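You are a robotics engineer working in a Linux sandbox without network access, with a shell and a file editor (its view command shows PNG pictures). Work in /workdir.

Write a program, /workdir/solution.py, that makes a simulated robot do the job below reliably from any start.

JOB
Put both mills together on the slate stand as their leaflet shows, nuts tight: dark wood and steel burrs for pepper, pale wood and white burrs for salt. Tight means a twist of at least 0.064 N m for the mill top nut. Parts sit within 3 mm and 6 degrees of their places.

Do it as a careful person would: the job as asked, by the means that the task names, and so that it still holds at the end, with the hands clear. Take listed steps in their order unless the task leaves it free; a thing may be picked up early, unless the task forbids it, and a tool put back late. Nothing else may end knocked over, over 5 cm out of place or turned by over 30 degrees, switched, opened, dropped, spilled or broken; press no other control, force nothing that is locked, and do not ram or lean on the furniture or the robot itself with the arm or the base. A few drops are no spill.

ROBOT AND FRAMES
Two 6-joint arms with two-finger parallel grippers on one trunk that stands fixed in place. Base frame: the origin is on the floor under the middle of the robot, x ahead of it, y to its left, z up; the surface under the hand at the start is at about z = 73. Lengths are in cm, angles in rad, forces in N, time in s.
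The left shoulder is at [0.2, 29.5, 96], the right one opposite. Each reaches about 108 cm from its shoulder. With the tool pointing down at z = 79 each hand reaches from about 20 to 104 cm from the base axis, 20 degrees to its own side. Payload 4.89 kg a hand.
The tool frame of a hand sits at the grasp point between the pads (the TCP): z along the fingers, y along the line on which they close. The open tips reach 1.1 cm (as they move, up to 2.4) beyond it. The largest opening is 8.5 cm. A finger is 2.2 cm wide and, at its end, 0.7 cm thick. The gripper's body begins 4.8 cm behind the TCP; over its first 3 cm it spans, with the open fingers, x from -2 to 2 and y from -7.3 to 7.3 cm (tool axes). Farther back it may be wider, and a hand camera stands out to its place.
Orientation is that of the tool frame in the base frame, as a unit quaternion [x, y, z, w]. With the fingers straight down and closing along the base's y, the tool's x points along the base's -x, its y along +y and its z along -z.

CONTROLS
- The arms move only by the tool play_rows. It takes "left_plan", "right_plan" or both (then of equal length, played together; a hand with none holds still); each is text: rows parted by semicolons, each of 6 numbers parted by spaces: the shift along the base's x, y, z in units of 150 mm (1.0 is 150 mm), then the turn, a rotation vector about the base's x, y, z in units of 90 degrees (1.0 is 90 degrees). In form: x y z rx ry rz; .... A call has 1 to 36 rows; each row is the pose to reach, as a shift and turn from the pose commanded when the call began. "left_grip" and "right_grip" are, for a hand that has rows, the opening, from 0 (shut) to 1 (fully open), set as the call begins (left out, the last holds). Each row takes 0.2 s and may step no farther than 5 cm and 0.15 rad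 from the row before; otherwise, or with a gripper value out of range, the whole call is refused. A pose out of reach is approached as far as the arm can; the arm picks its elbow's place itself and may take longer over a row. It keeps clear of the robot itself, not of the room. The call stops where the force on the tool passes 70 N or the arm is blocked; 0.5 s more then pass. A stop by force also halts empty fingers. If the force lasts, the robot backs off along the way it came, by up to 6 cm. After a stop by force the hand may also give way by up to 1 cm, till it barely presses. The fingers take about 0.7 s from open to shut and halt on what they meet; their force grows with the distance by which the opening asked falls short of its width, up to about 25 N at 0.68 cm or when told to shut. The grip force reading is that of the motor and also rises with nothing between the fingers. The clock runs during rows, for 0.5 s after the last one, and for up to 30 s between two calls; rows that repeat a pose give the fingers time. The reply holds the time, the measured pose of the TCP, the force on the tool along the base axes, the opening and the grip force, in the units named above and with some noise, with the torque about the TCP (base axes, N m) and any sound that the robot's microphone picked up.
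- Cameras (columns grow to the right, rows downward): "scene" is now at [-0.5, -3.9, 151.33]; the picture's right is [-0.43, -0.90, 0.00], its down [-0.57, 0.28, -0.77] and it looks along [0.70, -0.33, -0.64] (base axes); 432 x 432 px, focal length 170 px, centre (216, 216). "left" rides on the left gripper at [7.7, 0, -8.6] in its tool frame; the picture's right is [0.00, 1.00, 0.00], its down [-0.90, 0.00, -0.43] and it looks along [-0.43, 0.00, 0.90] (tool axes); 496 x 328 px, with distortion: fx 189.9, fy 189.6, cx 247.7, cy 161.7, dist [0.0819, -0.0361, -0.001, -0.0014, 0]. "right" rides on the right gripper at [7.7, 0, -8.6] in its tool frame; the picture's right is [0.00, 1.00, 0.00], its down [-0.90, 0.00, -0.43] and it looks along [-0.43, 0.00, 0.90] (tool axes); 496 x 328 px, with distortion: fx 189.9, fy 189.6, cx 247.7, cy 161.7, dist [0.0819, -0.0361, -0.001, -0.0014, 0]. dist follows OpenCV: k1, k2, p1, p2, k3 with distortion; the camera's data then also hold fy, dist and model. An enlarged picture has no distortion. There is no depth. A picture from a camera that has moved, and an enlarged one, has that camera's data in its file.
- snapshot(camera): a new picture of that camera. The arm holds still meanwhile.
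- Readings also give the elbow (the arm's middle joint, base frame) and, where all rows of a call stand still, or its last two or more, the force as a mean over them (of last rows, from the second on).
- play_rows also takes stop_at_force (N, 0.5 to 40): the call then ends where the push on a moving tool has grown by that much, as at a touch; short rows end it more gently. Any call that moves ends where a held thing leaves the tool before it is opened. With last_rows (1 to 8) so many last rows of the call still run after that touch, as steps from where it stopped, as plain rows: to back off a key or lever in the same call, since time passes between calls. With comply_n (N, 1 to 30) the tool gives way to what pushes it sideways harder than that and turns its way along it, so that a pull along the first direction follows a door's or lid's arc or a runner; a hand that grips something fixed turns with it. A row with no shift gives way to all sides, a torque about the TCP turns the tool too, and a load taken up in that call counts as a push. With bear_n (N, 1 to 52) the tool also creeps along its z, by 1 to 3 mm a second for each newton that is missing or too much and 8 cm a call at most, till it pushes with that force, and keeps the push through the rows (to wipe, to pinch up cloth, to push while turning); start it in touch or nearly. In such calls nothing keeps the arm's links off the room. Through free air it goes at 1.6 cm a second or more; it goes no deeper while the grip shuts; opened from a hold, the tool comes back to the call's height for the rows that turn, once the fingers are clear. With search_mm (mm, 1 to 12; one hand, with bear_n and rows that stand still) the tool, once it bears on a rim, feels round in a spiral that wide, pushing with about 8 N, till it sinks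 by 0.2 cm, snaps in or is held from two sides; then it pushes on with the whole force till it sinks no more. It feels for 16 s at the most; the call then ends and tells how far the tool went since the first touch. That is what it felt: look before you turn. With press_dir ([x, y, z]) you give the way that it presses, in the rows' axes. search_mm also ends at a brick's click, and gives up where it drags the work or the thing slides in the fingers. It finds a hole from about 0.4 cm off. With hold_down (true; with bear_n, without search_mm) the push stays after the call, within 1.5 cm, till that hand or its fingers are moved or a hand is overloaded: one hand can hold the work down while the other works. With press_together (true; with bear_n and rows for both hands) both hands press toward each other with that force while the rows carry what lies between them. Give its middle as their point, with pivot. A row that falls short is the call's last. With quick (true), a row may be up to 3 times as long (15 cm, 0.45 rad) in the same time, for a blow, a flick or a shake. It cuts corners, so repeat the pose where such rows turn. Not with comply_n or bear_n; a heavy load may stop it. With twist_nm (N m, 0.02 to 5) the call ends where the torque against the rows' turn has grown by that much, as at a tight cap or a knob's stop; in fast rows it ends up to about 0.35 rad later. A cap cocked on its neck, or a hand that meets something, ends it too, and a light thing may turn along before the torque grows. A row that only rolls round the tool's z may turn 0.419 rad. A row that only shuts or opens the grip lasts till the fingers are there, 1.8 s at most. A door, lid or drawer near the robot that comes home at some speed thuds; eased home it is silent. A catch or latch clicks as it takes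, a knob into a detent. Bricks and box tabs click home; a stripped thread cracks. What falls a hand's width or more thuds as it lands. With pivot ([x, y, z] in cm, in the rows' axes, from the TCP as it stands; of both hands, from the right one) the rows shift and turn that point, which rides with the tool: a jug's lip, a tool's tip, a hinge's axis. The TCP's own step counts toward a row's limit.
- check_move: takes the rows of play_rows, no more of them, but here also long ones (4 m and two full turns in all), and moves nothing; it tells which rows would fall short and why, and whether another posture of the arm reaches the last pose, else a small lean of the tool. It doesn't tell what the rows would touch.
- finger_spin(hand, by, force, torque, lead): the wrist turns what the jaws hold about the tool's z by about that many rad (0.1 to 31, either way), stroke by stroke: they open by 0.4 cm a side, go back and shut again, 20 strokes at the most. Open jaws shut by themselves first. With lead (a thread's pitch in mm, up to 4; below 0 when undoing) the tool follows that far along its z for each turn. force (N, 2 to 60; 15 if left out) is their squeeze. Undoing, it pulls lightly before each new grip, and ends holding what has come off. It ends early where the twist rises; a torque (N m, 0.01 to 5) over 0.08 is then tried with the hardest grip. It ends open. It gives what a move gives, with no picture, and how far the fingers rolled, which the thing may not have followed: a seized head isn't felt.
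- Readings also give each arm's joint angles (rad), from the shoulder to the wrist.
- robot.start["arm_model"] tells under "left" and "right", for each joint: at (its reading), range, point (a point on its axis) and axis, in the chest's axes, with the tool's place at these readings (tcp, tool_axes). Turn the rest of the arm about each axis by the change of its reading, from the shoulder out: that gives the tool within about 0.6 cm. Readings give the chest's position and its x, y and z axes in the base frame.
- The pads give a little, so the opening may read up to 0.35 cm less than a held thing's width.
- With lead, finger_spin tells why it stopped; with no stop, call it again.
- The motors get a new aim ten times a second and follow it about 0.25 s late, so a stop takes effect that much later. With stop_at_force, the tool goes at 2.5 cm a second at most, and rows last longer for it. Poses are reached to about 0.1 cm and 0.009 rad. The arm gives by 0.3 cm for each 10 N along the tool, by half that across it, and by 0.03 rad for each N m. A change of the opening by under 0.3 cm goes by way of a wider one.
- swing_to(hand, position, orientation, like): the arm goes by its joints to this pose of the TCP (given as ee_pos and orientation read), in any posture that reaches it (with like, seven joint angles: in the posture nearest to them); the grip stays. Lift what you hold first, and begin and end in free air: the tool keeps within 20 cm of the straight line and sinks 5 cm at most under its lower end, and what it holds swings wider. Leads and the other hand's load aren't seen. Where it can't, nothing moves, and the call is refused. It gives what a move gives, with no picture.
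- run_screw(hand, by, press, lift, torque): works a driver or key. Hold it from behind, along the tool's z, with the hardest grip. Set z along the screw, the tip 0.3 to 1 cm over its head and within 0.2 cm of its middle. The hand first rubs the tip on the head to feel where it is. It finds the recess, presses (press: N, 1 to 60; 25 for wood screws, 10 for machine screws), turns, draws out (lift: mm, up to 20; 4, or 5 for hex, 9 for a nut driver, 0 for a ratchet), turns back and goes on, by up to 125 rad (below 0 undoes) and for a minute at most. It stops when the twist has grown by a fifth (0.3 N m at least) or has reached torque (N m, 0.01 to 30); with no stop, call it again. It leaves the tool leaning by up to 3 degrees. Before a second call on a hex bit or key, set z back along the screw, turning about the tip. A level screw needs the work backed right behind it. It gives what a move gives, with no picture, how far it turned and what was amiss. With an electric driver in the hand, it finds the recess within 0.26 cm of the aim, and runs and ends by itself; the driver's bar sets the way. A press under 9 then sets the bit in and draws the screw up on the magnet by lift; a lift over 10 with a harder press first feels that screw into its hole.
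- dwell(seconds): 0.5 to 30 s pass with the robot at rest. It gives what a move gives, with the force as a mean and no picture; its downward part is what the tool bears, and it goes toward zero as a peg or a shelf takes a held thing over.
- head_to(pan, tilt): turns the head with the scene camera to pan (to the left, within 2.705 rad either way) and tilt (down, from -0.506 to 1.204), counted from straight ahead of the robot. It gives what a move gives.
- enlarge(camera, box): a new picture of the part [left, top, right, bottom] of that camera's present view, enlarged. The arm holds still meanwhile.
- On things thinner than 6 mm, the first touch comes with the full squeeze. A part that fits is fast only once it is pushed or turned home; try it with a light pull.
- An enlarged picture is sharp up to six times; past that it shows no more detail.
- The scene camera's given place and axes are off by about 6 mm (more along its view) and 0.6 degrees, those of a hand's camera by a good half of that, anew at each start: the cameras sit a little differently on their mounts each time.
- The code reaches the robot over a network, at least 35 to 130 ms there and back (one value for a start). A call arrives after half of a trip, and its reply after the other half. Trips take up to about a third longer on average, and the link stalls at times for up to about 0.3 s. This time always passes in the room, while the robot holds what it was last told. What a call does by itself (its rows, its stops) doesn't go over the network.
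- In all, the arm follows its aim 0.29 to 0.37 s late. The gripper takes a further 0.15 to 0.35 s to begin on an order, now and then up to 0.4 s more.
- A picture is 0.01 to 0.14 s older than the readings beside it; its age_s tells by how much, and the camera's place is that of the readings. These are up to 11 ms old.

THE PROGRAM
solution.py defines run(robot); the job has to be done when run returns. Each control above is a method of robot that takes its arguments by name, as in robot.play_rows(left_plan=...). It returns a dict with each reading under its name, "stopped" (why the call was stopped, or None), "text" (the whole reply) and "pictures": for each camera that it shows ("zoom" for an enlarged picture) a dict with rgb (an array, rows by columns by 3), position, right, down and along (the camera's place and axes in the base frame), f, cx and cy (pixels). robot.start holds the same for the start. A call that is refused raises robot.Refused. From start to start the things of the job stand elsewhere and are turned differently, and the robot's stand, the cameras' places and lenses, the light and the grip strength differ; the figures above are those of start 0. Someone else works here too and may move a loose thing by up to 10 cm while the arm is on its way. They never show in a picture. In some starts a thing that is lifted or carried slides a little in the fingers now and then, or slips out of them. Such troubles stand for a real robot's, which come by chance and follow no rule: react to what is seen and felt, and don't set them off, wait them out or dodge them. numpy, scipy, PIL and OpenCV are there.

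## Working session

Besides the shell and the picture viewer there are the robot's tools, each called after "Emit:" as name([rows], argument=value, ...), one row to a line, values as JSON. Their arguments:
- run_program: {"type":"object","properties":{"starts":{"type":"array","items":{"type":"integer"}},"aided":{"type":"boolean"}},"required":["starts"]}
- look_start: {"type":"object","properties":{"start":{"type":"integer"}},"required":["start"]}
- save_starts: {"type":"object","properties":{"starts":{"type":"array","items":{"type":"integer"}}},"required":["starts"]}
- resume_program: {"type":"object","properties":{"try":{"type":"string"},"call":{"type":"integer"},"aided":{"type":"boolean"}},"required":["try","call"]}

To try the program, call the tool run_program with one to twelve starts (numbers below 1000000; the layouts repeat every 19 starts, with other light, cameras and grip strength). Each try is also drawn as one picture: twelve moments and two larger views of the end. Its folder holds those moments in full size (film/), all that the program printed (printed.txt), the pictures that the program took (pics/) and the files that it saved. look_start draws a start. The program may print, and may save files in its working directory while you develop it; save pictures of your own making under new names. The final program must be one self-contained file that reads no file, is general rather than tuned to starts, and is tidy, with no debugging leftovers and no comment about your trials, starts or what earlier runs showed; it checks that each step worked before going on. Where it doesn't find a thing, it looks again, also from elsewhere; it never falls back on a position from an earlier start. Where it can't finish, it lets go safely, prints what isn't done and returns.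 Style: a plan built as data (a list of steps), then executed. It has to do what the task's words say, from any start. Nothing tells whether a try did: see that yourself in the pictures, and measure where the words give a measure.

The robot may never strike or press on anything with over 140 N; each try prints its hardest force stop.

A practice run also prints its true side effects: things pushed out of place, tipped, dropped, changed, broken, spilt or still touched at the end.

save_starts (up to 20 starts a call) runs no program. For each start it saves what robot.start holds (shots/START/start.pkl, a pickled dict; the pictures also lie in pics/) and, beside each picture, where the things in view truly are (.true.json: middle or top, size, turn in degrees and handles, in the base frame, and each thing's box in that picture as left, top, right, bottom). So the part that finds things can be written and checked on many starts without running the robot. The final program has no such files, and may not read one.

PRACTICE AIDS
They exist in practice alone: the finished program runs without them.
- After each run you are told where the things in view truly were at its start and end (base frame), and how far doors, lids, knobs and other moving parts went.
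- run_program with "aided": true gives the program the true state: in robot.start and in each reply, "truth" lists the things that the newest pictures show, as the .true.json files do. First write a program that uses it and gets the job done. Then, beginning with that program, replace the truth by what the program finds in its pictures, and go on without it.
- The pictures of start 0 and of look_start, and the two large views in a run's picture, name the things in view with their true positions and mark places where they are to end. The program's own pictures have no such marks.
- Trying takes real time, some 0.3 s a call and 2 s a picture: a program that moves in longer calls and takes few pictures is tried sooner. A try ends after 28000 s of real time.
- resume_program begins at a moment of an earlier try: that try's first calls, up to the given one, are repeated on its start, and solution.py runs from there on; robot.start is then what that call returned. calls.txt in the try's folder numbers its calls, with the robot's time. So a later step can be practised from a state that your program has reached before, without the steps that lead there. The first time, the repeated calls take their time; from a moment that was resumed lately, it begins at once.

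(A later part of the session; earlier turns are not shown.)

```bash
cd /workdir && cat src/c_vision.py
```

```text
# ---------------------------------------------------------------- pictures

LOG = np.log(np.arange(256, dtype=np.float32) + 10)
BRIGHT, YELLOW = np.float32([0.33, 0.34, 0.33]), np.float32([1.0, 0.0, -1.0])


def level_of(blur):
    """The step, in half octaves, of a blur in pixels, and by how much an image so blurred can be thinned."""
    level = max(0, int(round(2 * np.log2(max(blur, 1e-3)))))
    return level, 2 ** max((level - 1) // 2, 0)


class Picture:
    """An enlarged picture of the hand camera, placed with the measured error of the camera's mount."""

    def __init__(self, shot, mount):
        self.rgb = np.ascontiguousarray(shot["rgb"])
        self.given_eye = np.array(shot["position"], float)
        self.given_axes = np.array([shot["right"], shot["down"], shot["along"]], float).T
        self.f, self.middle = float(shot["f"]), np.array([shot["cx"], shot["cy"]], float)
        self.size = np.array(self.rgb.shape[1::-1])
        self.fields = {}
        self.cover = None
        self.remount(mount)

    def remount(self, mount):
        self.eye = self.given_eye + self.given_axes @ mount[:3]
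        self.axes = self.given_axes @ Rotation.from_rotvec(mount[3:]).as_matrix()

    def local(self, points):
        return (points - self.eye) @ self.axes

    def pixels(self, local):
        return local[..., :2] * (self.f / np.maximum(local[..., 2:], 1.0)) + self.middle

    def project(self, points):
        local = self.local(points)
        return self.pixels(local), local[..., 2]

    def holds(self, pixels, border=2):
        u, v = pixels[..., 0], pixels[..., 1]
        right, bottom = (float(n - 1 - border) for n in self.size)
        return (u > border) & (v > border) & (u < right) & (v < bottom)

    def ray(self, pixel):
        return unit(self.axes @ np.append((pixel - self.middle) / self.f, 1.0))

    def hidden_by(self, things):
        """A mask of what these things hide."""
        mask = np.zeros(self.rgb.shape[:2], np.uint8)
        for thing in things:
            pixels, depth = self.project(thing.origin + thing.shape.hull() @ thing.frame.T)
            if (depth > 8).any():
                corners = cv2.convexHull(pixels[depth > 8].astype(np.int32))
                cv2.fillConvexPoly(mask, corners, 1)
                cv2.polylines(mask, [corners], True, 1, int(0.5 * self.f / depth[depth > 8].mean()) + 1)
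        return mask

    def field(self, pixels, blur):
        """Edge directions as doubled angles, of length 1 on a clear edge and 0 on plain ground."""
        level, thin = level_of(blur)
        if level not in self.fields:
            sigma = 2 ** (level / 2)
            fine = max(1.0, 0.4 * sigma)
            smooth = cv2.GaussianBlur(cv2.LUT(self.rgb, LOG), (0, 0), fine)
            gx, gy = (cv2.Sobel(smooth, cv2.CV_32F, *order, scale=fine / 8) for order in ((1, 0), (0, 1)))
            xx, yy, xy = ((a * b) @ BRIGHT for a, b in ((gx, gx), (gy, gy), (gx, gy)))
            steep = np.sqrt(xx + yy)
            around = cv2.GaussianBlur(steep, (0, 0), 2 * fine)
            ridge = (steep - around).clip(0)
            ridge /= ridge + 0.006 + 0.05 * around
            field = np.dstack([xx - yy, 2 * xy]) * (ridge / (xx + yy + 1e-9))[..., None]
            field = cv2.GaussianBlur(field, (0, 0), 0.7 * sigma)[::thin, ::thin] * min(sigma, 2.5) ** 0.5
            self.fields[level] = np.int16(field * 8000)
        return sample(self.fields[level], pixels / thin) / np.float32(8000)

    def speckle(self, pixels, blur, scale):
        """From 0 on plain ground and on single edges to 1 on patches of detail as fine as a spring's wire."""
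        scale, (level, thin) = 2 ** (round(3 * np.log2(scale)) / 3), level_of(blur)
        if (scale, "sharp") not in self.fields:
            grey, fine = cv2.LUT(self.rgb, LOG) @ BRIGHT, max(0.6, 0.02 * scale)
            detail = (cv2.GaussianBlur(grey, (0, 0), fine) - cv2.GaussianBlur(grey, (0, 0), 2.2 * fine)) ** 2
            detail = cv2.GaussianBlur(detail, (0, 0), 1.4 * fine)
            noise = np.clip(12 * float(np.median(detail[::4, ::4])), 0.024 ** 2, 0.04 ** 2)
            detail = np.uint8(255 * detail / (detail + noise))
            for operation, radius in ((cv2.MORPH_CLOSE, 0.16), (cv2.MORPH_OPEN, 0.36)):
                disc = cv2.getStructuringElement(cv2.MORPH_ELLIPSE, (2 * round(radius * scale) + 1,) * 2)
                detail = cv2.morphologyEx(detail, operation, disc)
            self.fields[scale, "sharp"] = detail
        if (scale, level) not in self.fields:
            blurred = cv2.GaussianBlur(self.fields[scale, "sharp"], (0, 0), 0.7 * 2 ** (level / 2))
            self.fields[scale, level] = blurred[::thin, ::thin].copy()
        return sample(self.fields[scale, level], pixels / thin) / np.float32(255)


def sample(image, pixels):
    """The image's values at a table of pixels."""
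    return cv2.remap(image, np.asarray(pixels, np.float32), None, cv2.INTER_LINEAR)


def match(shape, origin, frame, pictures, shifts, spins=None, blur=0.06):
    """For each shift and spin of a shape, how well its edges lie on those of the pictures (1 at best)."""
    total, weight, whole = np.zeros((len(shifts), 2)), np.zeros((len(shifts), 2)), 1e-6
    turns = None if spins is None else Rotation.from_rotvec(spins).as_matrix() - np.eye(3)
    edges = {}
    for picture in pictures:
        eye = tuple(picture.eye)
        if eye not in edges:
            edges[eye] = shape.edges(origin, frame, picture.eye, 40 if blur < 0.15 else 24)
        points, along, strength = edges[eye]
        local = picture.local(points)
        if len(points) == 0 or local[:, 2].min() < 3:
            continue
        scale = picture.f / local[:, 2].mean()
        line = picture.pixels(local + along @ picture.axes) - picture.pixels(local)
        length = np.hypot(*line.T)
        angle = 2 * np.arctan2(line[:, 1], line[:, 0]).astype(np.float32)
        share = (strength * length / scale).astype(np.float32)
        moved = np.float32(local.T)[:, None] + np.float32(shifts @ picture.axes).T[..., None]
        if spins is not None:
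            moved += (np.float32(picture.axes.T @ turns) @ np.float32(points - origin).T).transpose(1, 0, 2)
        zoom = picture.f / np.maximum(moved[2], 1)
        pixels = cv2.merge([moved[k] * zoom + float(picture.middle[k]) for k in (0, 1)])
        inside = picture.holds(pixels)
        if not inside.any():
            continue
        if picture.cover is not None:
            inside &= sample(picture.cover, pixels) == 0
        if shape.speckled:
            inside &= (inside.mean(1) > 0.6)[:, None]
            seen = picture.speckle(pixels, blur * scale, scale)
        else:
            seen = picture.field(pixels, blur * scale)
            seen = -seen[..., 0] * np.cos(angle) - seen[..., 1] * np.sin(angle)
        shares = np.c_[share, -share].clip(0)
        total += (seen * inside) @ shares
        weight += inside.astype(np.float32) @ shares
        whole = np.maximum(whole, shares.sum(0))
    return total / np.maximum(weight, 0.7 * whole) @ (1, -1)


def slide(direction):
    return np.r_[direction, 0, 0, 0]


def swing(axis, lever, arm=(0, 0, 0)):
    """A turn that moves things by 1 cm at the lever's length, about a point at arm from the origin."""
    return np.r_[np.cross(arm, axis), axis] / lever


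FLAT = [slide([1, 0, 0]), slide([0, 1, 0])]
SPACE = FLAT + [slide(UP)]


def refine(shape, origin, frame, pictures, free, span=0.4, step=0.2, finest=0.012):
    """Move a shape in the free ways till it fits the pictures best. Returns origin, frame and match."""
    free = np.array(free, float)
    reach = np.broadcast_to(np.ceil(np.asarray(span) / step), len(free))
    while step > finest:
        moves = grid(*(np.arange(-n, n + 1) for n in reach)) * step @ free
        spins = moves[:, 3:] if free[:, 3:].any() else None
        best = moves[np.argmax(match(shape, origin, frame, pictures, moves[:, :3], spins, max(0.8 * step, 0.04)))]
        origin, frame = origin + best[:3], turn(best[3:], 1) @ frame
        reach, step = np.full(len(free), 2 if len(free) < 5 else 1), step / 2
    return origin, frame, float(match(shape, origin, frame, pictures, np.zeros((1, 3)))[0])


def showing(pictures, point, margin=0.0):
    """The pictures that show a point, or come within margin of it."""
    places = ((picture, *picture.project(point)) for picture in pictures)
    return [picture for picture, pixel, depth in places if depth > 4 and picture.holds(pixel, -margin * picture.f / depth)]


def tones(picture, points, middle, clear):
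    """Brightness, redness and yellowness of points, as logarithms against the table round about."""
    around = np.array([np.r_[middle[:2], TABLE] + (clear + out) * heading(a)
                       for a in np.linspace(0, 2 * np.pi, 24, endpoint=False) for out in (1, 2, 3.5, 5)])
    values = []
    for these in (points, around):
        pixels = picture.project(these)[0]
        red, green, blue = LOG[sample(picture.rgb, pixels[None])[0].T]
        values.append(np.where(picture.holds(pixels)[:, None], np.c_[green, red - green, green - blue], np.nan))
    if np.isnan(values[1]).all():
        return values[0] * np.nan
    return values[0] - np.nanmedian(values[1], 0)


MAP_STEP = 0.3
MAP = np.stack(np.meshgrid(np.arange(15, 120, MAP_STEP), np.arange(-90, 42, MAP_STEP), indexing="ij"), -1)


def plan_slopes(pictures, height, colour):
    """A map of a level plane: along x and y, how steeply a mix of colours rises there."""
    points = np.dstack([MAP, np.full(MAP.shape[:2], height)])
    total, count = np.zeros(MAP.shape, np.float32), np.zeros(MAP.shape[:2], np.float32)
    for picture in pictures:
        pixels, depth = picture.project(points)
        inside = picture.holds(pixels, 7) & (depth > 4)
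        plan = sample(cv2.GaussianBlur(cv2.LUT(picture.rgb, LOG) @ colour, (0, 0), 2.5), pixels.clip(-9, 9999))
        total += np.tanh(np.dstack(np.gradient(plan)) / 0.07) * inside[..., None]
        count += inside
    return total / np.maximum(count, 1)[..., None]


def plan_search(outline, slopes, yaws, count=3, where=None):
    """The best places (x, y, yaw, match) for a level outline along whose right side the colour is higher."""
    best, best_yaw = np.full(MAP.shape[:2], -1, np.float32), np.zeros(MAP.shape[:2])
    half = int(np.abs(np.hypot(*outline.points[:, :2].T)).max() / MAP_STEP) + 2
    for yaw in yaws:
        frame = turn(UP, yaw)
        cells = np.round((outline.points @ frame.T)[:, :2] / MAP_STEP).astype(int) + half
        kernel = np.zeros((2 * half + 1, 2 * half + 1, 2), np.float32)
        np.add.at(kernel, tuple(cells.T), np.cross(outline.along @ frame.T, UP)[:, :2])
        score = sum(cv2.filter2D(slopes[..., k], -1, kernel[..., k], borderType=cv2.BORDER_CONSTANT) for k in (0, 1))
        score /= np.linalg.norm(outline.along, axis=1).sum()
        best_yaw[score > best] = yaw
        best = np.maximum(best, score)
    if where is not None:
        best[~where] = -1
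    found = []
    for _ in range(count):
        cell = np.unravel_index(np.argmax(best), best.shape)
        found.append((*MAP[cell], best_yaw[cell], float(best[cell])))
        best[np.linalg.norm(MAP - MAP[cell], axis=2) < 3] = -1
    return found
```

```bash
cd /workdir && cat src/d_scene.py
```

```text
# ---------------------------------------------------------------- things on the table

@dataclass(frozen=True, eq=False)
class Kind:
    """A kind of part. Heights on the part count from its bottom, the seat from the table."""

    name: str
    shape: Turned
    colour: tuple        # ranges of brightness, redness and yellowness against the table
    width: float         # across which it is gripped
    band: tuple          # the heights between which it has that width
    reach: float         # the fingers must stay above this height when it goes home
    seat: float          # where its bottom ends up
    rests: tuple         # the leans in degrees, other than upright, at which it can lie
    fall: float = 0.3    # it may be let go this far above its seat, to slide home
    clear: float = 0.3   # a match above this is taken for the part


METAL = ((-0.7, 0.7), (-0.12, 0.08), (-0.18, 0.12))
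WIRE = ((-1.6, 0.7), (-0.12, 0.1), (-0.18, 0.15))
STEEL = ((-1.4, -0.27), (-0.13, 0.15), (-0.18, 0.17))
WHITE = ((-0.2, 0.9), (-0.12, 0.08), (-0.15, 0.11))
BLACK = ((-2.5, -0.35), (-0.1, 0.07), (-0.14, 0.1))
BRASS = ((-1.1, 0.3), (0.1, 0.4), (0.48, 1.6))
DARK = ((-2.5, -0.55), (0.1, 0.8), (-0.05, 0.25))
PALE = ((-0.5, 0.4), (0.1, 0.3), (0.18, 0.43))

FOOT_RING = Kind("foot ring", FOOT, METAL, 5.0, (0.1, 1.5), 0.3, 2.4, (90, 180))
STEEL_SHAFT, WHITE_SHAFT = (Kind(name + " burr shaft", SHAFT, colour, 0.6, (7.6, 11.0), 7.0, 2.5, (93.3,), clear=0.2)
                            for name, colour in (("steel", STEEL), ("white", WHITE)))
STEEL_RING, WHITE_RING = (Kind(name + " burr ring", RING, colour, 3.6, (0.1, 1.15), 0.0, 3.5, (90, 180), fall=8.0)
                          for name, colour in (("steel", STEEL), ("white", WHITE)))
BURR_SPRING = Kind("spring", SPRING, WIRE, 1.15, (0.7, 2.1), 0.3, 4.7, (90,), fall=7.0, clear=0.42)
DARK_BODY, PALE_BODY = (Kind(name + " body", BODY, colour, 4.77, (6.5, 7.5), 3.0, 4.0, (91, 180), clear=0.25)
                        for name, colour in (("dark", DARK), ("pale", PALE)))
TOP_BEARING = Kind("top bearing", BEARING, BLACK, 3.2, (0.85, 1.65), 0.8, 10.8, (66, 90, 180))
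DARK_HEAD, PALE_HEAD = (Kind(name + " head", HEAD, colour, 4.85, (1.3, 2.3), 0.5, 11.6, (79, 100, 128, 180), clear=0.27)
                        for name, colour in (("dark", DARK), ("pale", PALE)))
TOP_NUT = Kind("top nut", NUT, BRASS, 1.95, (0.1, 1.25), 0.35, 15.0, (90, 160, 180), fall=0.8, clear=0.27)

ROD_TIP = STEEL_SHAFT.seat + SHAFT.height
PLAIN = np.eye(3)


@dataclass(eq=False)
class Thing:
    shape: object
    origin: np.ndarray = None
    frame: np.ndarray = None
    kind: Kind = None
    sure: bool = False    # the pictures show it at this place
    exact: bool = False   # and it has been looked at from nearby

    @property
    def axis(self):
        return self.frame[:, 2]

    @property
    def middle(self):
        return self.origin + self.axis * self.shape.height / 2

    @property
    def yaw(self):
        return float(np.arctan2(self.frame[1, 0], self.frame[0, 0]))

    def at(self, x=0.0, y=0.0, z=0.0):
        return self.origin + self.frame @ (x, y, z)

    def put(self, origin, frame, exact=False):
        self.origin, self.frame, self.sure, self.exact = origin, frame, True, exact

    def lose(self):
        self.sure = self.exact = False

    def distance(self, points):
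        return self.shape.distance((points - self.origin) @ self.frame)


def misfit(kind, origin, frame, pictures):
    """How far the colour of a part, if it were there, lies outside that of its kind."""
    values, areas = [], []
    for picture in pictures:
        points, _, area = kind.shape.surface(origin, frame, picture.eye)
        if kind.shape is SHAFT:
            area = area * (np.abs((points - origin) @ frame[:, 2] - 1.55) < 0.45)
        tone = tones(picture, points, origin, kind.shape.radius)
        seen = ~np.isnan(tone[:, 0]) & (area > 0)
        values.append(tone[seen])
        areas.append(area[seen])
    if not sum(map(len, areas)):
        return 0.0
    low, usual = np.quantile(np.concatenate(values), [0.25, 0.5], axis=0, weights=np.concatenate(areas),
                             method="inverted_cdf")
    tone, ranges = np.r_[low[0], usual[1:]], np.array(kind.colour)
    return float(np.maximum(ranges[:, 0] - tone, tone - ranges[:, 1]).clip(0) @ (1, 3, 2))


def merit(kind, origin, frame, score, pictures):
    """Above 1 where both the edges and the colour speak for the part."""
    return score / kind.clear * np.exp(-2.5 * misfit(kind, origin, frame, pictures))


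def attitudes(kind, upright_only=False):
    """The ways in which a part can rest, as its axes."""
    frames = [] if kind.shape is SHAFT else [PLAIN]
    for lean in () if upright_only else kind.rests:
        count = 1 if lean == 180 else int(12 + 4 * kind.shape.height)
        whole = np.pi if kind.shape is SPRING else 2 * np.pi
        frames += [turn(UP, yaw) @ turn((0, 1, 0), rad(lean)) for yaw in np.arange(0, whole, 2 * np.pi / count)]
    return frames


def resting(shape, frame, spot):
    """The origin of a part that rests with its middle over a spot."""
    axis = frame[:, 2]
    return np.r_[spot[:2] - axis[:2] * shape.height / 2, spot[2] + shape.drop(axis)]


def all_ways(shape, frame):
    """How a part can move, apart from turning about its own axis."""
    lever, arm = max(shape.radius, shape.height / 2), frame[:, 2] * shape.height / 2
    return SPACE + [swing(frame[:, k], lever, arm) for k in (0, 1)]


def rest_ways(shape, frame):
    """How a resting part can move without leaving its support."""
    if abs(frame[2, 2]) > 0.99:
        return FLAT
    return FLAT + [swing(UP, max(shape.radius, shape.height / 2), frame[:, 2] * shape.height / 2)]


BLOCK = 4.8  # the table is searched in squares of this size
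PASSES = [("upright", False), ("lying", False), ("lying", True), ("on top", False), ("on top", True)]


def busy_spots(pictures, spots, speckled, known):
    """The middles of the squares in which all pictures show curved edges of something unknown, busiest first."""
    around = np.c_[grid(*[np.linspace(-0.65 * BLOCK, 0.65 * BLOCK, 9)] * 2), np.ones(81)]
    points = spots[:, None] + around
    least = np.full(points.shape[:2], np.inf)
    for picture in pictures:
        bare = picture.hidden_by(known) == 0
        every = np.float32(np.dstack(np.indices(bare.shape)[::-1]))
        if speckled:
            marks = picture.speckle(every, 1, picture.f / max(picture.eye[2] - TABLE, 10)) * bare
            marks = 0.3 * cv2.GaussianBlur(marks, (0, 0), 5)
        else:
            edges = picture.field(every, 1) * bare[..., None]
            marks = cv2.GaussianBlur(np.linalg.norm(edges, axis=2), (0, 0), 10)
            marks -= np.linalg.norm(cv2.GaussianBlur(edges, (0, 0), 10), axis=2)
        pixels, depth = picture.project(points)
        shown = picture.holds(pixels) & (depth > 4) & (sample(np.uint8(bare), pixels) > 0)
        least = np.where(shown, np.minimum(least, sample(cv2.dilate(marks, np.ones((21, 21))), pixels)), least)
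    busy = np.where(np.isfinite(least), least, 0).max(1)
    return spots[np.argsort(-busy)[:(busy > 0.03).sum()]]


def scan(shape, frames, pictures, spots):
    """Coarse matches (score, origin, frame) of a resting shape in the blocks round the spots, best first."""
    step = 0.48 if len(frames) > 1 and max(shape.radius, shape.height / 2) > 2 else 0.3
    line = np.arange(-BLOCK / 2 - step, BLOCK / 2 + 1.5 * step, step)
    shifts = np.c_[grid(line, line), np.zeros(len(line) ** 2)]
    found = []
    for spot in spots:
        near = showing(pictures, spot + UP * min(shape.radius, shape.height), BLOCK / 2 + shape.radius)
        for frame in frames:
            origin = resting(shape, frame, spot)
            scores = match(shape, origin, frame, near, shifts, None, 0.8 * step).reshape(len(line), -1)
            peaks = (scores >= cv2.dilate(scores, np.ones((5, 5)))) & (scores > 0.12)
            peaks[[0, -1]] = peaks[:, [0, -1]] = False
            found += [(scores.flat[k], origin + shifts[k], frame) for k in np.flatnonzero(peaks)]
    return sorted(found, key=lambda entry: -entry[0])


class Bench:
    """What is known of the things on the table."""

    def __init__(self, mills):
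        self.walls = []
        self.leaflet, self.stand = Thing(LEAFLET), Thing(STAND)
        self.holders = [Thing(HOLDER) for _ in mills]
        self.loose = [Thing(kind.shape, kind=kind) for _, kinds in mills for kind in kinds]
        self.fitted = {side: [] for side, _ in mills}

    def add(self, part, side):
        self.loose.remove(part)
        self.fitted[side].append(part.kind)
        return True

    def on_mill(self, part):
        return any(flat_distance(part.middle, self.boss(side)) < 1.5 for side in self.fitted)

    def standing_on(self, part):
        return [other for other in self.loose if other.sure and other is not part and part.shape is not SHAFT
                and other.middle[2] > part.middle[2] + 0.6 and flat_distance(other.middle, part.middle) < part.shape.radius]

    def boss(self, side, height=BOSS_TOP):
        return self.stand.at(side * BOSS_X, 0, height)

    def mill(self, side):
        """The parts that are already on one boss."""
        return [Thing(kind.shape, self.boss(side, kind.seat), self.stand.frame, kind, True)
                for kind in self.fitted.get(side, [])]

    def solids(self, but=()):
        things = [*self.walls, self.leaflet, self.stand, *self.holders, *self.loose]
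        things += [part for side in self.fitted for part in self.mill(side)]
        return [thing for thing in things if thing.sure and thing not in but]

    def taken(self, shape, origin, frame):
        """Whether a part in this place would be inside something that is known to be there."""
        points = origin + shape.hull(min(0.28, 0.15 * shape.radius)) @ frame.T
        if shape is SHAFT:
            points = points[(points - origin) @ frame[:, 2] > 1.2]
        return any(thing.distance(points).min() < (-0.35 if thing.shape is HOLDER else 0.0) for thing in self.solids())

    def find_room(self, pictures):
        """The leaflet, which stands at the back, and the walls."""
        slopes, fits = plan_slopes(pictures, TABLE, BRIGHT), []
        for x, y, yaw, foot in plan_search(LEAFLET_PLAN, slopes, rad(np.arange(-15, 15.1, 1)), 3, MAP[..., 0] > 50):
            origin, frame, sides = refine(LEAFLET, np.array([x, y, TABLE]), turn(UP, yaw), pictures,
                                          FLAT + [swing(UP, 20)], 0.6, 0.3, 0.05)
            fits.append((foot + sides, origin, frame))
        self.leaflet.put(*max(fits, key=lambda fit: fit[0])[1:])
        self.walls = []
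        for facing, where in ((0, MAP[..., 1] < -45), (np.pi / 2, MAP[..., 0] > self.leaflet.origin[0] + 12)):
            x, y, yaw, score = plan_search(WALL, slopes, facing + rad(np.arange(-4, 4.1, 1)), 1, where)[0]
            if score > 0.35:
                self.walls.append(Thing(WALL, np.array([x, y, TABLE]), turn(UP, yaw), sure=True))

    def find_stand(self, pictures):
        """Tells whether the pictures show the stand at a new place."""
        slopes, fits = plan_slopes(pictures, TABLE + STAND_TOP, BRIGHT), []
        shape = STAND if any(self.fitted.values()) else BARE_STAND
        for x, y, yaw, _ in plan_search(STAND_PLAN, slopes, rad(np.arange(0, 180, 3)), 6):
            near = showing(pictures, np.array([x, y, TABLE]), 10)
            origin, frame, score = refine(shape, np.array([x, y, TABLE]), turn(UP, yaw), near, FLAT + [swing(UP, 8)],
                                          (2.1, 2.1, 0.6), 0.3, 0.03)
            fits += [(score, origin, turned) for turned in (frame, frame @ turn(UP, np.pi))
                     if score > 0.2 and self._label(origin, turned, near) > 0.3]
        if not fits:
            return False
        _, origin, frame = max(fits, key=lambda fit: fit[0])
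        if self.stand.sure and flat_distance(origin + frame[:, 0] * BOSS_X, self.boss(1)) < 0.5:
            return False
        self.stand.put(origin, frame)
        return True

    def calibrate(self, shots):
        """The error of the camera's mount, from pictures of the stand's sockets; they also give its exact place."""
        stand, sights = self.stand, []
        for picture, side in shots:
            origin = refine(BOSS, self.boss(side), stand.frame, [picture], FLAT, 1.5, finest=0.06)[0]
            origin, _, score = refine(SOCKET, origin, stand.frame, [picture], FLAT, 0.08, 0.04, 0.004)
            if score > 0.4:
                sights.append((picture, side, picture.project(origin)[0]))

        def misses(guess):
            mount, middle, yaw = guess[:6], guess[6:9], guess[9]
            found = []
            for picture, side, pixel in sights:
                picture.remount(mount)
                place, depth = picture.project(middle + side * BOSS_X * heading(yaw))
                found += list((place - pixel) * depth / picture.f / 0.01)
            return np.r_[found, mount[:3] / 0.3, mount[3:] / 0.006, (middle[2] - TABLE - BOSS_TOP) / 0.03]

        fit = least_squares(misses, np.r_[np.zeros(6), stand.at(z=BOSS_TOP), stand.yaw], loss="soft_l1")
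        if (np.abs(fit.fun[:2 * len(sights)]).reshape(-1, 2).max(1) < 6).sum() < 7:
            raise Stuck("the sockets of the stand are not clearly seen")
        stand.put(np.r_[fit.x[6:8], TABLE], turn(UP, fit.x[9]), exact=True)
        return fit.x[:6]

    @staticmethod
    def _label(origin, frame, pictures):
        """How much more orange the lettering is at the stand's -x end, where it reads PEPPER, than at the other."""
        words = np.c_[grid(np.linspace(-2.2, 2.2, 30), np.linspace(-4.2, -3.1, 8)), np.full(240, STAND_TOP)]
        ends = []
        for side in (-1, 1):
            points = origin + (words + (side * BOSS_X, 0, 0)) @ frame.T
            warmth = np.concatenate([tones(picture, points, origin, 10)[:, 1:].sum(1) for picture in pictures] + [[]])
            ends.append(np.nanquantile(warmth, 0.85) if np.isfinite(warmth).sum() > 100 else np.nan)
        return float(np.nan_to_num(ends[0] - ends[1]))

    def find_holders(self, pictures):
        if all(holder.sure for holder in self.holders):
            return
        slopes = -plan_slopes(pictures, TABLE + HOLDER_TOP, YELLOW)
        fits = []
        for x, y, yaw, _ in plan_search(HOLDER_PLAN, slopes, rad(np.arange(0, 180, 4)), 8):
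            near = showing(pictures, np.array([x, y, TABLE]), 8)
            origin, frame, score = refine(HOLDER, np.array([x, y, TABLE]), turn(UP, yaw), near, FLAT + [swing(UP, 7)],
                                          (0.6, 0.9, 0.6), 0.3, 0.03)
            rods = [(refine(SHAFT, origin + turned @ (HOLE_X, 0, HOLDER_TOP - 1), PLAIN, near, FLAT, 0.2, 0.2, 0.06)[2],
                     turned) for turned in (frame, frame @ turn(UP, np.pi))]
            fits.append((score, origin, max(rods, key=lambda rod: rod[0])[1]))
        for score, origin, frame in sorted(fits, key=lambda fit: -fit[0]):
            missing = [holder for holder in self.holders if not holder.sure]
            apart = all(holder.distance(origin + UP) > 1.5 for holder in self.holders if holder.sure)
            if missing and apart and score > 0.3:
                missing[0].put(origin, frame)

    @staticmethod
    def sighted(thing, pictures, slack):
        """The origin of a thing, if the pictures show it within slack of where it is thought to be."""
        near = showing(pictures, thing.middle, thing.shape.radius)
        ways = rest_ways(thing.shape, thing.frame) if thing.kind else FLAT + [swing(UP, 8)]
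        origin, frame, score = refine(thing.shape, thing.origin, thing.frame, near, ways, 0.6, 0.15, 0.015)
        worth = merit(thing.kind, origin, frame, score, near) if thing.kind else score / 0.25
        moved = origin + frame[:, 2] * thing.shape.height / 2 - thing.middle
        return origin if worth > 0.8 and np.linalg.norm(moved) < slack else None

    def gone(self, thing, pictures):
        """Whether a thing should show in the pictures, but is not where it was."""
        return thing.sure and len(showing(pictures, thing.middle, -2)) > 1 and self.sighted(thing, pictures, 0.6) is None

    def inspect(self, part, pictures):
        """Settle from close pictures whether a part is there and how it lies."""
        kind, shape, seeds = part.kind, part.shape, [(1.0, part.origin, part.frame)]
        part.lose()
        if shape is not SHAFT or part.axis[2] < 0.99:
            support = np.r_[part.middle[:2], part.origin[2] - shape.drop(part.axis)]
            seeds += scan(shape, attitudes(kind), pictures, [support])
        offers = self._offers(shape, [kind], seeds, pictures, 6, 0.01)
        if not offers:
            return
        worth, _, origin, frame = max(offers, key=lambda offer: offer[0])
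        if not shape.speckled and (worth < 1.4 or abs(frame[2, 2]) < 0.99):
            ways = all_ways(shape, frame)
            askew = refine(shape, *refine(shape, origin, frame, pictures, ways, 0.6, 0.3, 0.1)[:2], pictures, ways, 0.16, 0.08)
            if merit(kind, *askew, pictures) > 1.25 * worth:
                worth, (origin, frame, _) = merit(kind, *askew, pictures), askew
        if worth > 1.0:
            part.put(origin, frame, exact=True)

    def propose(self, pictures, least):
        """Give places to the lost parts, batch by batch, in the likeliest attitudes and places first.

        The caller may look at a batch from nearby; a part that it loses again gets the next best place."""
        table = grid(np.arange(30, 112, BLOCK), np.arange(-82, 36, BLOCK), [TABLE])
        for thing in (self.leaflet, *self.walls):
            table = table[thing.distance(table + 3 * UP) > -1]
        for how, speckled in PASSES:
            missing = [part for part in self.loose if not part.sure and part.shape.speckled == speckled]
            offers = self._search(missing, how, table, pictures) if missing else []
            offers = [offer for offer in offers if offer[0] > least * (0.8 if speckled else 1.0)]
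            while batch := self._accept(missing, offers):
                yield batch

    def _search(self, parts, how, table, pictures):
        if how == "on top":
            spots = [spot for spot in self._tops() if showing(pictures, spot)]
        else:
            spots = busy_spots(pictures, table, parts[0].shape.speckled, self.solids(self.walls))[:12 + 7 * len(parts)]
            for picture in pictures:
                picture.cover = picture.hidden_by(self.solids(self.walls + self.holders))
        offers = []
        for shape in dict.fromkeys(part.shape for part in parts):
            kinds = list(dict.fromkeys(part.kind for part in parts if part.shape is shape))
            seeds = self._sockets() if shape is SHAFT else []
            seeds += scan(shape, attitudes(kinds[0], how == "upright"), pictures, spots)
            offers += self._offers(shape, kinds, seeds, pictures)
        for picture in pictures:
            picture.cover = None
        return sorted(offers, key=lambda offer: -offer[0])

    def _accept(self, parts, offers):
        """Give each lost part its best offer, and strike the offers at that place. Returns (part, merit) for each."""
        batch = []
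        for worth, kind, origin, frame in offers:
            part = next((part for part in parts if part.kind is kind and not part.sure), None)
            if part and not self.taken(kind.shape, origin, frame):
                part.put(origin, frame)
                batch.append((part, worth))
        for part, _ in batch:
            offers[:] = [(worth, kind, origin, frame) for worth, kind, origin, frame in offers if kind is not part.kind
                         or flat_distance(Thing(kind.shape, origin, frame).middle, part.middle) > 1.5]
        return batch

    def _sockets(self):
        return [(1.0, holder.at(HOLE_X, 0, HOLDER_TOP - 1), holder.frame) for holder in self.holders if holder.sure]

    def _tops(self):
        """Spots on top of the things that something may have come to rest on."""
        tops = [part.at(z=part.shape.height) for part in self.loose if part.sure and part.axis[2] > 0.99
                and 1.5 < part.shape.radius]
        tops += [holder.at(x, 0, HOLDER_TOP) for holder in self.holders if holder.sure for x in (-BLOCK, 0, BLOCK)]
        if self.stand.sure:
            tops += [self.stand.at(x * BLOCK, y * BLOCK, STAND_TOP) for x in (-1.5, -0.5, 0.5, 1.5) for y in (-0.5, 0.5)]
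        return np.array(tops).reshape(-1, 3)

    def _offers(self, shape, kinds, seeds, pictures, count=12, finest=0.03):
        offers, tried = [], []
        for _, origin, frame in seeds:
            if len(tried) == count:
                break
            alike = (np.linalg.norm(origin - o) < 0.7 and angle_between(frame[:, 2], f[:, 2]) < 0.5 for o, f in tried)
            if any(alike) or self.taken(shape, origin, frame):
                continue
            tried.append((origin, frame))
            near = showing(pictures, origin + frame[:, 2] * shape.height / 2, shape.radius)
            origin, frame, score = refine(shape, origin, frame, near, rest_ways(shape, frame), 0.3, 0.15, finest)
            score *= 1.08 if frame[2, 2] > 0.99 else 1.0
            offers += [(merit(kind, origin, frame, score, near), kind, origin, frame) for kind in kinds]
        return offers
```

```bash
cd /workdir && cat src/e_reach.py src/f_hand.py
```

```text
# ---------------------------------------------------------------- where the right hand can go
# A pose is (x, y, z, yaw, tilt). At tilt 0 the fingers point down; above 0 the camera is on top.
# A load is the held part, given in the tool's axes.

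SHOULDER = np.array([6.0, -42.0, 96.0])
HOME = np.array([55.0, -20.0, 108.0, 0.0, 0.0])
EYE, EYE_TILT = np.array([7.7, 0.0, -8.6]), rad(25.4)
EYE_AXES = turn((0, 1, 0), -EYE_TILT) @ turn(UP, np.pi / 2)
PAD = 1.1           # half the width of a finger
GAPE = 1.2          # by which the fingers open wider than a part
BACK = 6.5          # from which the fingers approach a part
LIFT = 3.0          # by which a part is raised before it is carried
HEADROOM = 8.3      # above the table, at which the hand passes over every loose part
CEILING = 122.0     # the hand stays below this
YAWS = rad(np.arange(-220, 221, 5))
STEEPEST = rad(76)  # the largest tilt with which a part is put on a mill
TILTS = rad(sorted(np.arange(-50, 66, 5), key=abs))


def frames_of(poses):
    (cy, ct), (sy, st) = np.cos(poses[..., 3:].T), np.sin(poses[..., 3:].T)
    return np.array([[-cy * ct, -sy * ct, st], [-sy, cy, 0 * sy], [-cy * st, -sy * st, -ct]]).T


def poses_at(point, held, yaws, tilts):
    """The poses that bring a point of the tool to a point in the room."""
    angles = grid(np.atleast_1d(yaws), np.atleast_1d(tilts))
    poses = np.c_[np.zeros((len(angles), 3)), angles]
    poses[:, :3] = point - frames_of(poses) @ held
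    return poses


def shifted(poses, shift):
    return poses + np.concatenate([shift, 0 * np.asarray(shift)[..., :2]], -1)


def tip_reach(width):
    return np.sqrt(5.75 ** 2 - (width / 2 - 0.55) ** 2) - 3.3


def hand_balls(width):
    """Balls (x, y, z, radius) that cover the gripper and its camera."""
    finger = [(x, 0.35, -0.35, 0.35) for x in (-0.75, 0, 0.75)] + [(x, y, 0, 0) for x in (-PAD, PAD) for y in (0, 0.7)]
    finger += [(x, 0.7, z, 0.72) for x in (-0.45, 0.45) for z in (-1.2, -2.2, -3.2)]
    finger += [(0, 1.2, -4.1, 1.15), (-0.4, 1.9, -5.1, 1.25), (0.4, 1.9, -5.1, 1.25)]
    finger = np.array(finger) + (0, width / 2, tip_reach(width), 0)
    side = np.r_[finger, [(0, 3.6 + width / 4, -5.6, 1.6), (0, 5.2, -7.8, 2.0), (0, 2.2, -7, 2.1), (0, 3.2, -9.6, 2.4)]]
    middle = [(0, 0, -7, 2.1), (8.1, 0, -10, 3.0), (4.8, 0, -12, 2.4), (-4.2, 0, -10.2, 2.7)]
    middle += [(0, 0, z, 4.4) for z in (-12, -15)] + [(0, 0, z, 4.8) for z in (-18.5, -22, -26.2)]
    return np.r_[side, side * (1, -1, 1, 1), middle]


def arm_balls(poses, frames):
    """Centres and radii of balls round the wrist and the forearm, and whether the joints allow each pose."""
    wrist = poses[:, :3] - 24.2 * frames[..., 2] - SHOULDER
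    out = np.maximum(np.hypot(wrist[:, 0], wrist[:, 1]), 14)
    pan = np.arctan2(wrist[:, 1], wrist[:, 0]) - np.arcsin(13.4 / out)
    ahead = np.c_[np.cos(pan), np.sin(pan), 0 * pan]
    across = np.cross(UP, ahead)
    link = np.cross(across, frames[..., 2])
    joint = wrist + 10 * unit(link)
    forward = (joint * ahead).sum(1)
    span = np.hypot(forward, joint[:, 2])
    slope = np.arctan2(joint[:, 2], forward) + np.arccos(((span + (42.5 ** 2 - 39.2 ** 2) / span) / 85).clip(-1, 1))
    elbow = 42.5 * (np.cos(slope)[:, None] * ahead + np.sin(slope)[:, None] * UP)
    roll = np.arctan2(-(frames[..., 1] * link).sum(1), (frames[..., 0] * link).sum(1))
    roll = pan - poses[:, 3] + wrap(roll - pan + poses[:, 3])
    allowed = (np.linalg.norm(link, axis=1) > 0.35) & (span > 24) & (span < 79.5) & (forward > 12) & (np.abs(roll) < 2.9)
    end = joint - 12.7 * across
    centres = [(wrist + joint) / 2, joint + unit(link), *(joint - way * across for way in (0, 5, 10, 14.7))]
    centres += [end + (elbow - end) * share for share in np.linspace(0.1, 0.9, 7)] + [elbow]
    return SHOULDER + np.stack(centres, 1), np.array([4.8] * 13 + [6.5]), allowed


def gaps(poses, width, things, load=None):
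    """For each pose, how far the arm stays from the table, from the rest of the robot and from each thing."""
    shape, poses = poses.shape[:-1], poses.reshape(-1, 5)
    frames, balls = frames_of(poses), hand_balls(width)
    if load:
        balls = np.r_[balls, np.insert(load.origin + load.shape.hull() @ load.frame.T, 3, 0, axis=1)]
    centres, radii, allowed = arm_balls(poses, frames)
    hand = poses[:, None, :3] + balls[:, :3] @ frames.transpose(0, 2, 1)
    robot = np.minimum(hand[..., 0] - 16, 40 - hand[..., 1]) - balls[:, 3]
    centres, radii = np.concatenate([hand, centres], 1), np.r_[balls[:, 3], radii]
    found = [(centres[..., 2] - TABLE - radii).min(1), np.where(allowed, robot.min(1), -9)]
    low, high = centres.min(0), centres.max(0)
    for thing in things:
        apart = np.linalg.norm(thing.middle.clip(low, high) - thing.middle, axis=1) - radii
        near = apart < (np.hypot(thing.shape.radius, thing.shape.height / 2) + 2 if thing.kind else np.inf)
        found.append((thing.distance(centres[:, near]) - radii[near]).min(1, initial=9))
    return np.stack(found, -1).reshape(*shape, -1)


def crowding(room):
    """A cost that grows as the gaps close, and has no bound where one is too small."""
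    return np.where(room.min(-1) < 0.1, np.inf, ((1.3 - room).clip(0) ** 2).sum(-1))


def route(start, goal, width, things, load=None):
    """The lowest clear way from one pose to another: up, across and down, if need be by way of the table's middle."""
    ends = np.array([start, goal])
    room = gaps(ends, width, things, load)
    needed = np.minimum(room.min(0) - 0.1, 1.5)

    def clear(poses):
        return (gaps(poses, width, things, load) >= needed).all(-1)

    above = shifted(ends[:, None], np.arange(1, 45)[:, None] * UP)
    free_rise = np.logical_and.accumulate(clear(above), 1).sum(1)
    low = room[:, 0] < HEADROOM
    lowest = min(max(ends[low, 2] + HEADROOM - room[low, 0], default=ends[:, 2].min()), CEILING - 1)
    for detour, top in itertools.product((0, 0.3, 1), np.arange(lowest, CEILING, 1.5)):
        first, last = shifted(ends, (top - ends[:, 2]).clip(0, free_rise)[:, None] * UP)
        inner = [np.r_[pose[:2] + detour * (HOME - pose)[:2], max(top, pose[2]), pose[3], (1 - detour) * pose[4]]
                 for pose in (first, last) if detour]
        corners = [start, first, *inner, last, goal]
        if all(clear(np.linspace(a, b, int(np.linalg.norm((b - a) * (1, 1, 1, 15, 15)) / 0.7) + 2)).all()
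               for a, b in itertools.pairwise(corners)):
            return corners[1:]
    raise Stuck("there is no clear way for the hand")


def viewpoints(point, size, wishes, things, blinds, width, load=None):
    """Clear poses from which the camera sees a point, near to the wished (yaw, elevation, distance) and unlike each other."""
    chosen = []
    for yaw, elevation, distance in wishes:
        aim = EYE + distance * EYE_AXES @ unit(np.array([0, -0.1, 1]))
        tilt = elevation - np.pi / 2 + EYE_TILT - 0.1
        poses = np.concatenate([poses_at(point, EYE + (aim - EYE) * far, YAWS[::2], tilt + rad([0, 12, 25]))
                                for far in (1, 1.4, 1.9)])
        sight = poses[:, :3] + frames_of(poses) @ EYE - point
        line = point + sight[:, None] * np.linspace(0.05, 0.8, 24)[:, None]
        hidden = sum((1 - thing.distance(line).min(1) / size).clip(0, 2) for thing in blinds)
        cost = np.abs(poses[:, 3] - yaw) + 2 * (poses[:, 4] - tilt) + np.linalg.norm(sight, axis=1) / distance + 2 * hidden
        for _, other in chosen:
            cost += 6 * (0.7 - np.arccos((unit(sight) @ other).clip(-1, 1))).clip(0)
        room = gaps(poses, width, things, load)
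        cost[(room.min(1) < 1.8) | (room[:, 0] < HEADROOM) | (poses[:, 2] > CEILING)] = np.inf
        best = np.argmin(cost)
        if np.isfinite(cost[best]):
            chosen.append((poses[best], unit(sight[best])))
    return [pose for pose, _ in chosen]


def seating(part, frame, depth):
    """The load that a part makes for a tool turned this way, and the length along which the pads then hold it.

    The fingers reach at most by depth past the place where they grip."""
    kind, tip = part.kind, tip_reach(part.kind.width)
    axis, up = part.axis @ frame, frame[2]
    touch = grid(np.arange(-1, 1.01, 0.1), [0], np.arange(tip - depth, tip + 0.5, 0.05))
    origins = touch - axis * np.mean(kind.band)
    line = origins[:, None] + np.linspace(*kind.band, 12)[:, None] * axis
    inside = np.minimum(PAD - np.abs(line[..., 0]), 1.9 - np.abs(line[..., 2] - tip + 1.9))
    held = np.minimum((inside / 0.3).clip(0, 1).mean(1) * np.ptp(kind.band), 2.0)
    corners = np.array([(-PAD, 0, tip), (PAD, 0, tip)]) - origins[:, None]
    allowed = (corners @ up).min(1) + part.shape.drop(part.axis) >= 0.17
    if -axis[2] > np.cos(STEEPEST):
        allowed &= (corners @ axis).min(1) >= kind.reach
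    wanted = np.array([0, 0, tip - 2.0])
    best = np.argmax(np.where(allowed, held - 0.03 * np.linalg.norm(touch - wanted, axis=1), -9))
    return Thing(part.shape, origins[best], frame.T @ part.frame, kind), held[best] * allowed[best]


def pitch_of(load):
    """The tilt of the tool at which its load stands upright."""
    return float(np.arctan2(load.axis[0], -load.axis[2]))


@dataclass
class Grasp:
    cost: float
    part: Thing
    load: Thing
    pose: np.ndarray
    back: np.ndarray  # the direction from which the fingers come


def clearest(part, load, yaws, tilt, things):
    """The least crowded way of taking a part as this load, coming along the fingers or from above."""
    width = part.kind.width
    poses = poses_at(part.origin, load.origin, yaws, tilt)
    cost = 0.3 * crowding(gaps(poses, width, [thing for thing in things if thing is not part]))
    poses, cost = poses[np.isfinite(cost)], cost[np.isfinite(cost)]
    if not len(poses):
        return None
    backs = np.stack([-frames_of(poses)[..., 2], np.tile(UP, (len(poses), 1))])
    ways = shifted(poses[:, None], backs[:, :, None] * np.linspace(0, BACK, 5)[:, None])
    room = gaps(ways, width + GAPE, things)[..., 1:]
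    cost = cost + crowding(room.min(2)) + 0.08 * np.abs(poses[:, 3]) + np.array([[0], [0.3]])
    cost[:, room[1, :, :3].min((1, 2)) < 0.05] = np.inf
    way, best = np.unravel_index(np.argmin(cost), cost.shape)
    load.frame = frames_of(poses[best]).T @ part.frame
    return Grasp(cost[way, best], part, load, poses[best], backs[way, best]) if np.isfinite(cost[way, best]) else None


def grasps(part, things):
    """For each way of holding a part, the best way of taking it so. Fingertips alone are tried where it is crowded."""
    level = abs(part.axis[2]) > 0.995
    sides = [YAWS] if level else [np.arctan2(part.axis[1], part.axis[0]) + np.pi * np.array(k) for k in ((0, -2, 2), (-1, 1))]
    for tilt, yaws in itertools.product(TILTS, sides):
        for depth, price in ((3.0, 0.0), (0.35, 0.4)):
            load, held = seating(part, frames_of(np.r_[0, 0, 0, yaws[0], tilt]), depth)
            grasp = held > 0.25 and clearest(part, load, yaws, tilt, things)
            if grasp:
                roomy = grasp.cost < 1.8
                grasp.cost += price + 2 * abs(tilt) + 0.4 / held
                yield grasp
                if roomy:
                    break


def in_the_way(part, bench):
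    """The loose parts that keep the fingers from this one."""
    movable = [other for other in bench.loose if other.sure and other is not part and other.shape is not SHAFT]
    grasp = min(grasps(part, bench.solids(movable)), key=lambda grasp: grasp.cost, default=None)
    if not grasp:
        return []
    way = shifted(grasp.pose, np.linspace(0, BACK, 5)[:, None] * grasp.back)
    return [other for other, gap in zip(movable, gaps(way, part.kind.width + GAPE, movable).min(0)[2:]) if gap < 0.5]


def release(load, seat, things, yaws=YAWS[::3]):
    """The best pose in which to let a load go over its seat, after lowering it upright: (cost, pose)."""
    kind = load.kind
    rises = np.r_[np.arange(max(TABLE + ROD_TIP + 2 - seat[2], 4), 0.4, -0.5), 0.3, 0.15, 0]
    poses = shifted(poses_at(seat, load.origin, yaws, pitch_of(load))[:, None], rises[:, None] * UP)
    room = np.minimum(*(gaps(poses, width, things) for width in (kind.width, kind.width + GAPE)))
    cost = crowding(np.minimum.accumulate(room, 1)) + 0.08 * np.abs(poses[..., 3]) + 0.2 * rises
    cost += np.where(rises > kind.fall, np.inf, np.where(rises > 0, 1.5 - 1.2 * (kind.fall > 1), 0))
    best = np.unravel_index(np.argmin(cost), cost.shape)
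    return cost[best], poses[best]


def free_spot(near, things):
    """A place on the table, close by and easy to reach, with room all round."""
    spots = grid(np.arange(42, 76, 2.0), np.arange(-36, 9, 2.0), [TABLE])
    room = np.min([np.minimum(thing.distance(spots + UP), thing.distance(spots + 9 * UP) - 4) for thing in things], 0)
    return spots[np.argmax(room.clip(None, 11) - 0.08 * np.linalg.norm(spots - near, axis=1))]


def setting_down(load, spot, things):
    """The best pose in which to put a load on the table, as near to upright as the hand allows: (cost, pose)."""
    lean = rad(load.kind.rests[0]) if load.shape is SHAFT else 0.0
    poses = poses_at(spot, load.middle, YAWS[::3], TILTS)
    frames, width = frames_of(poses), load.kind.width
    axes = frames @ load.axis
    rest = np.array([load.shape.drop(axis) + axis[2] * load.shape.height / 2 for axis in axes])
    tips = poses[:, 2] + frames[:, 2, 2] * tip_reach(width) - PAD * np.abs(frames[:, 2, 0])
    poses[:, 2] += np.maximum(rest, TABLE + 0.16 - tips)
    lift = shifted(poses[:, None], np.linspace(0, LIFT, 2)[:, None] * UP)
    room = np.minimum(*(gaps(lift, opening, things) for opening in (width, width + GAPE)))
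    cost = crowding(room.min(1)) + 0.08 * np.abs(poses[:, 3]) + 6 * np.abs(np.arccos(axes[:, 2].clip(-1, 1)) - lean)
    best = np.argmin(cost)
    return cost[best], poses[best]


# ---------------------------------------------------------------- the right hand

def row(shift, spin=(0, 0, 0)):
    return " ".join(f"{value:.5f}" for value in np.r_[np.divide(shift, 15), np.divide(spin, np.pi / 2)])


class Hand:
    """The right arm: its readings, its moves and its camera."""

    def __init__(self, robot):
        self.robot = robot
        self.part = self.load = None  # the part last taken, and how it sits in the tool while it is held
        self.mount = np.zeros(6)
        self.read(robot.start)

    def read(self, reply):
        self.reply = reply
        self.place = np.array(reply["right_ee_pos"], float)
        self.frame = Rotation.from_quat(reply["right_orientation"]).as_matrix()
        self.width, self.squeeze = reply["right_width"], reply["right_grip_force"]
        self.time = reply["t"]
        self.stopped = reply["stopped"]
        joints = reply["right_joint angles"]
        about = joints[0] - joints[-1]
        yaw = about + wrap(np.arctan2(-self.frame[0, 1], self.frame[1, 1]) - about)
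        self.pose = np.r_[self.place, yaw, np.arctan2(self.frame[2, 0], -self.frame[2, 2])]

    def holds(self, kind):
        return -0.45 < self.width - kind.width < 0.3 and self.squeeze > 3

    def carried(self):
        """The load in the room's axes."""
        return Thing(self.load.shape, self.place + self.frame @ self.load.origin, self.frame @ self.load.frame,
                     self.load.kind)

    def play(self, poses, **options):
        spins = Rotation.from_matrix(frames_of(poses) @ self.frame.T).as_rotvec()
        rows = "; ".join(row(pose[:3] - self.place, spin) for pose, spin in zip(poses, spins))
        self.read(self.robot.play_rows(right_plan=rows, **options))
        if self.load and ("left the tool" in (self.stopped or "") or not self.holds(self.load.kind)):
            held, self.load = self.carried(), None
            self.part.origin, self.part.frame = held.origin, held.frame
            raise Stuck(f"the {held.kind.name} slipped out of the fingers")

    def move(self, goal):
        """Go straight through free air, easing in and out."""
        start, change = self.pose, goal - self.pose
        size = max(np.linalg.norm(change[:3]) / (1.8 if self.load else 2.8), np.linalg.norm(change[3:]) / 0.085)
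        calls = int(np.ceil(size / 30))
        for call in range(calls if size > 0.06 else 0):
            steps = np.linspace(0, 1, int(size / calls) + 4)[1:]
            shares = (call + np.r_[steps * steps * (3 - 2 * steps), 1, 1]) / calls
            self.play(start + shares[:, None] * change)
            if self.stopped:
                raise Stuck(f"a move was cut short ({self.stopped})")
        if np.linalg.norm((self.pose - goal) * (1, 1, 1, 15, 15)) > 1:
            raise Stuck("the arm did not reach its pose")

    def aim(self, goal, point=np.zeros(3)):
        """Bring a point of the tool as exactly as the arm can to where this pose has it."""
        wanted = goal[:3] + frames_of(goal) @ point
        for attempt in range(7):
            miss = wanted - self.place - self.frame @ point
            if np.hypot(*miss[:2]) < 0.035 + 0.006 * attempt and abs(miss[2]) < 0.15:
                break
            self.play(np.array([goal] * 3))

    def feel(self, goal, force, step=0.25):
        """Go slowly straight on, up to a touch. Tells whether there was one."""
        start, change = self.pose, goal - self.pose
        count = int(np.linalg.norm(change * (1, 1, 1, 10, 10)) / step) + 1
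        poses = start + np.linspace(0, 1, count + 1)[1:, None] * change
        for first in range(0, count, 34):
            these = poses[first:first + 34]
            self.play(np.r_[these, these[-1:]], stop_at_force=force)
            if self.stopped:
                return True
        return False

    def grip(self, width):
        """Set the opening. Whatever was held is let go."""
        self.load = None
        self.read(self.robot.play_rows(right_plan=row((0, 0, 0)), right_grip=float(np.clip(width / 8.5, 0, 1))))

    def enlarge(self, box):
        return Picture(self.robot.enlarge(camera="right", box=box)["pictures"]["zoom"], self.mount)

    def picture(self, point, size):
        """An enlarged picture that shows everything within size of a point."""
        x, y, depth = ((point - self.place) @ self.frame - EYE) @ EYE_AXES
        whole = np.array([496, 328])
        half = np.clip(190 * size / depth, 27.4, 160) * whole / whole[1]
        middle = np.clip(whole / 2 + 190 * np.array([x, y]) / depth - (0, 2), half, whole - half)
        return self.enlarge([int(round(value)) for value in np.r_[middle - half, middle + half]])
```

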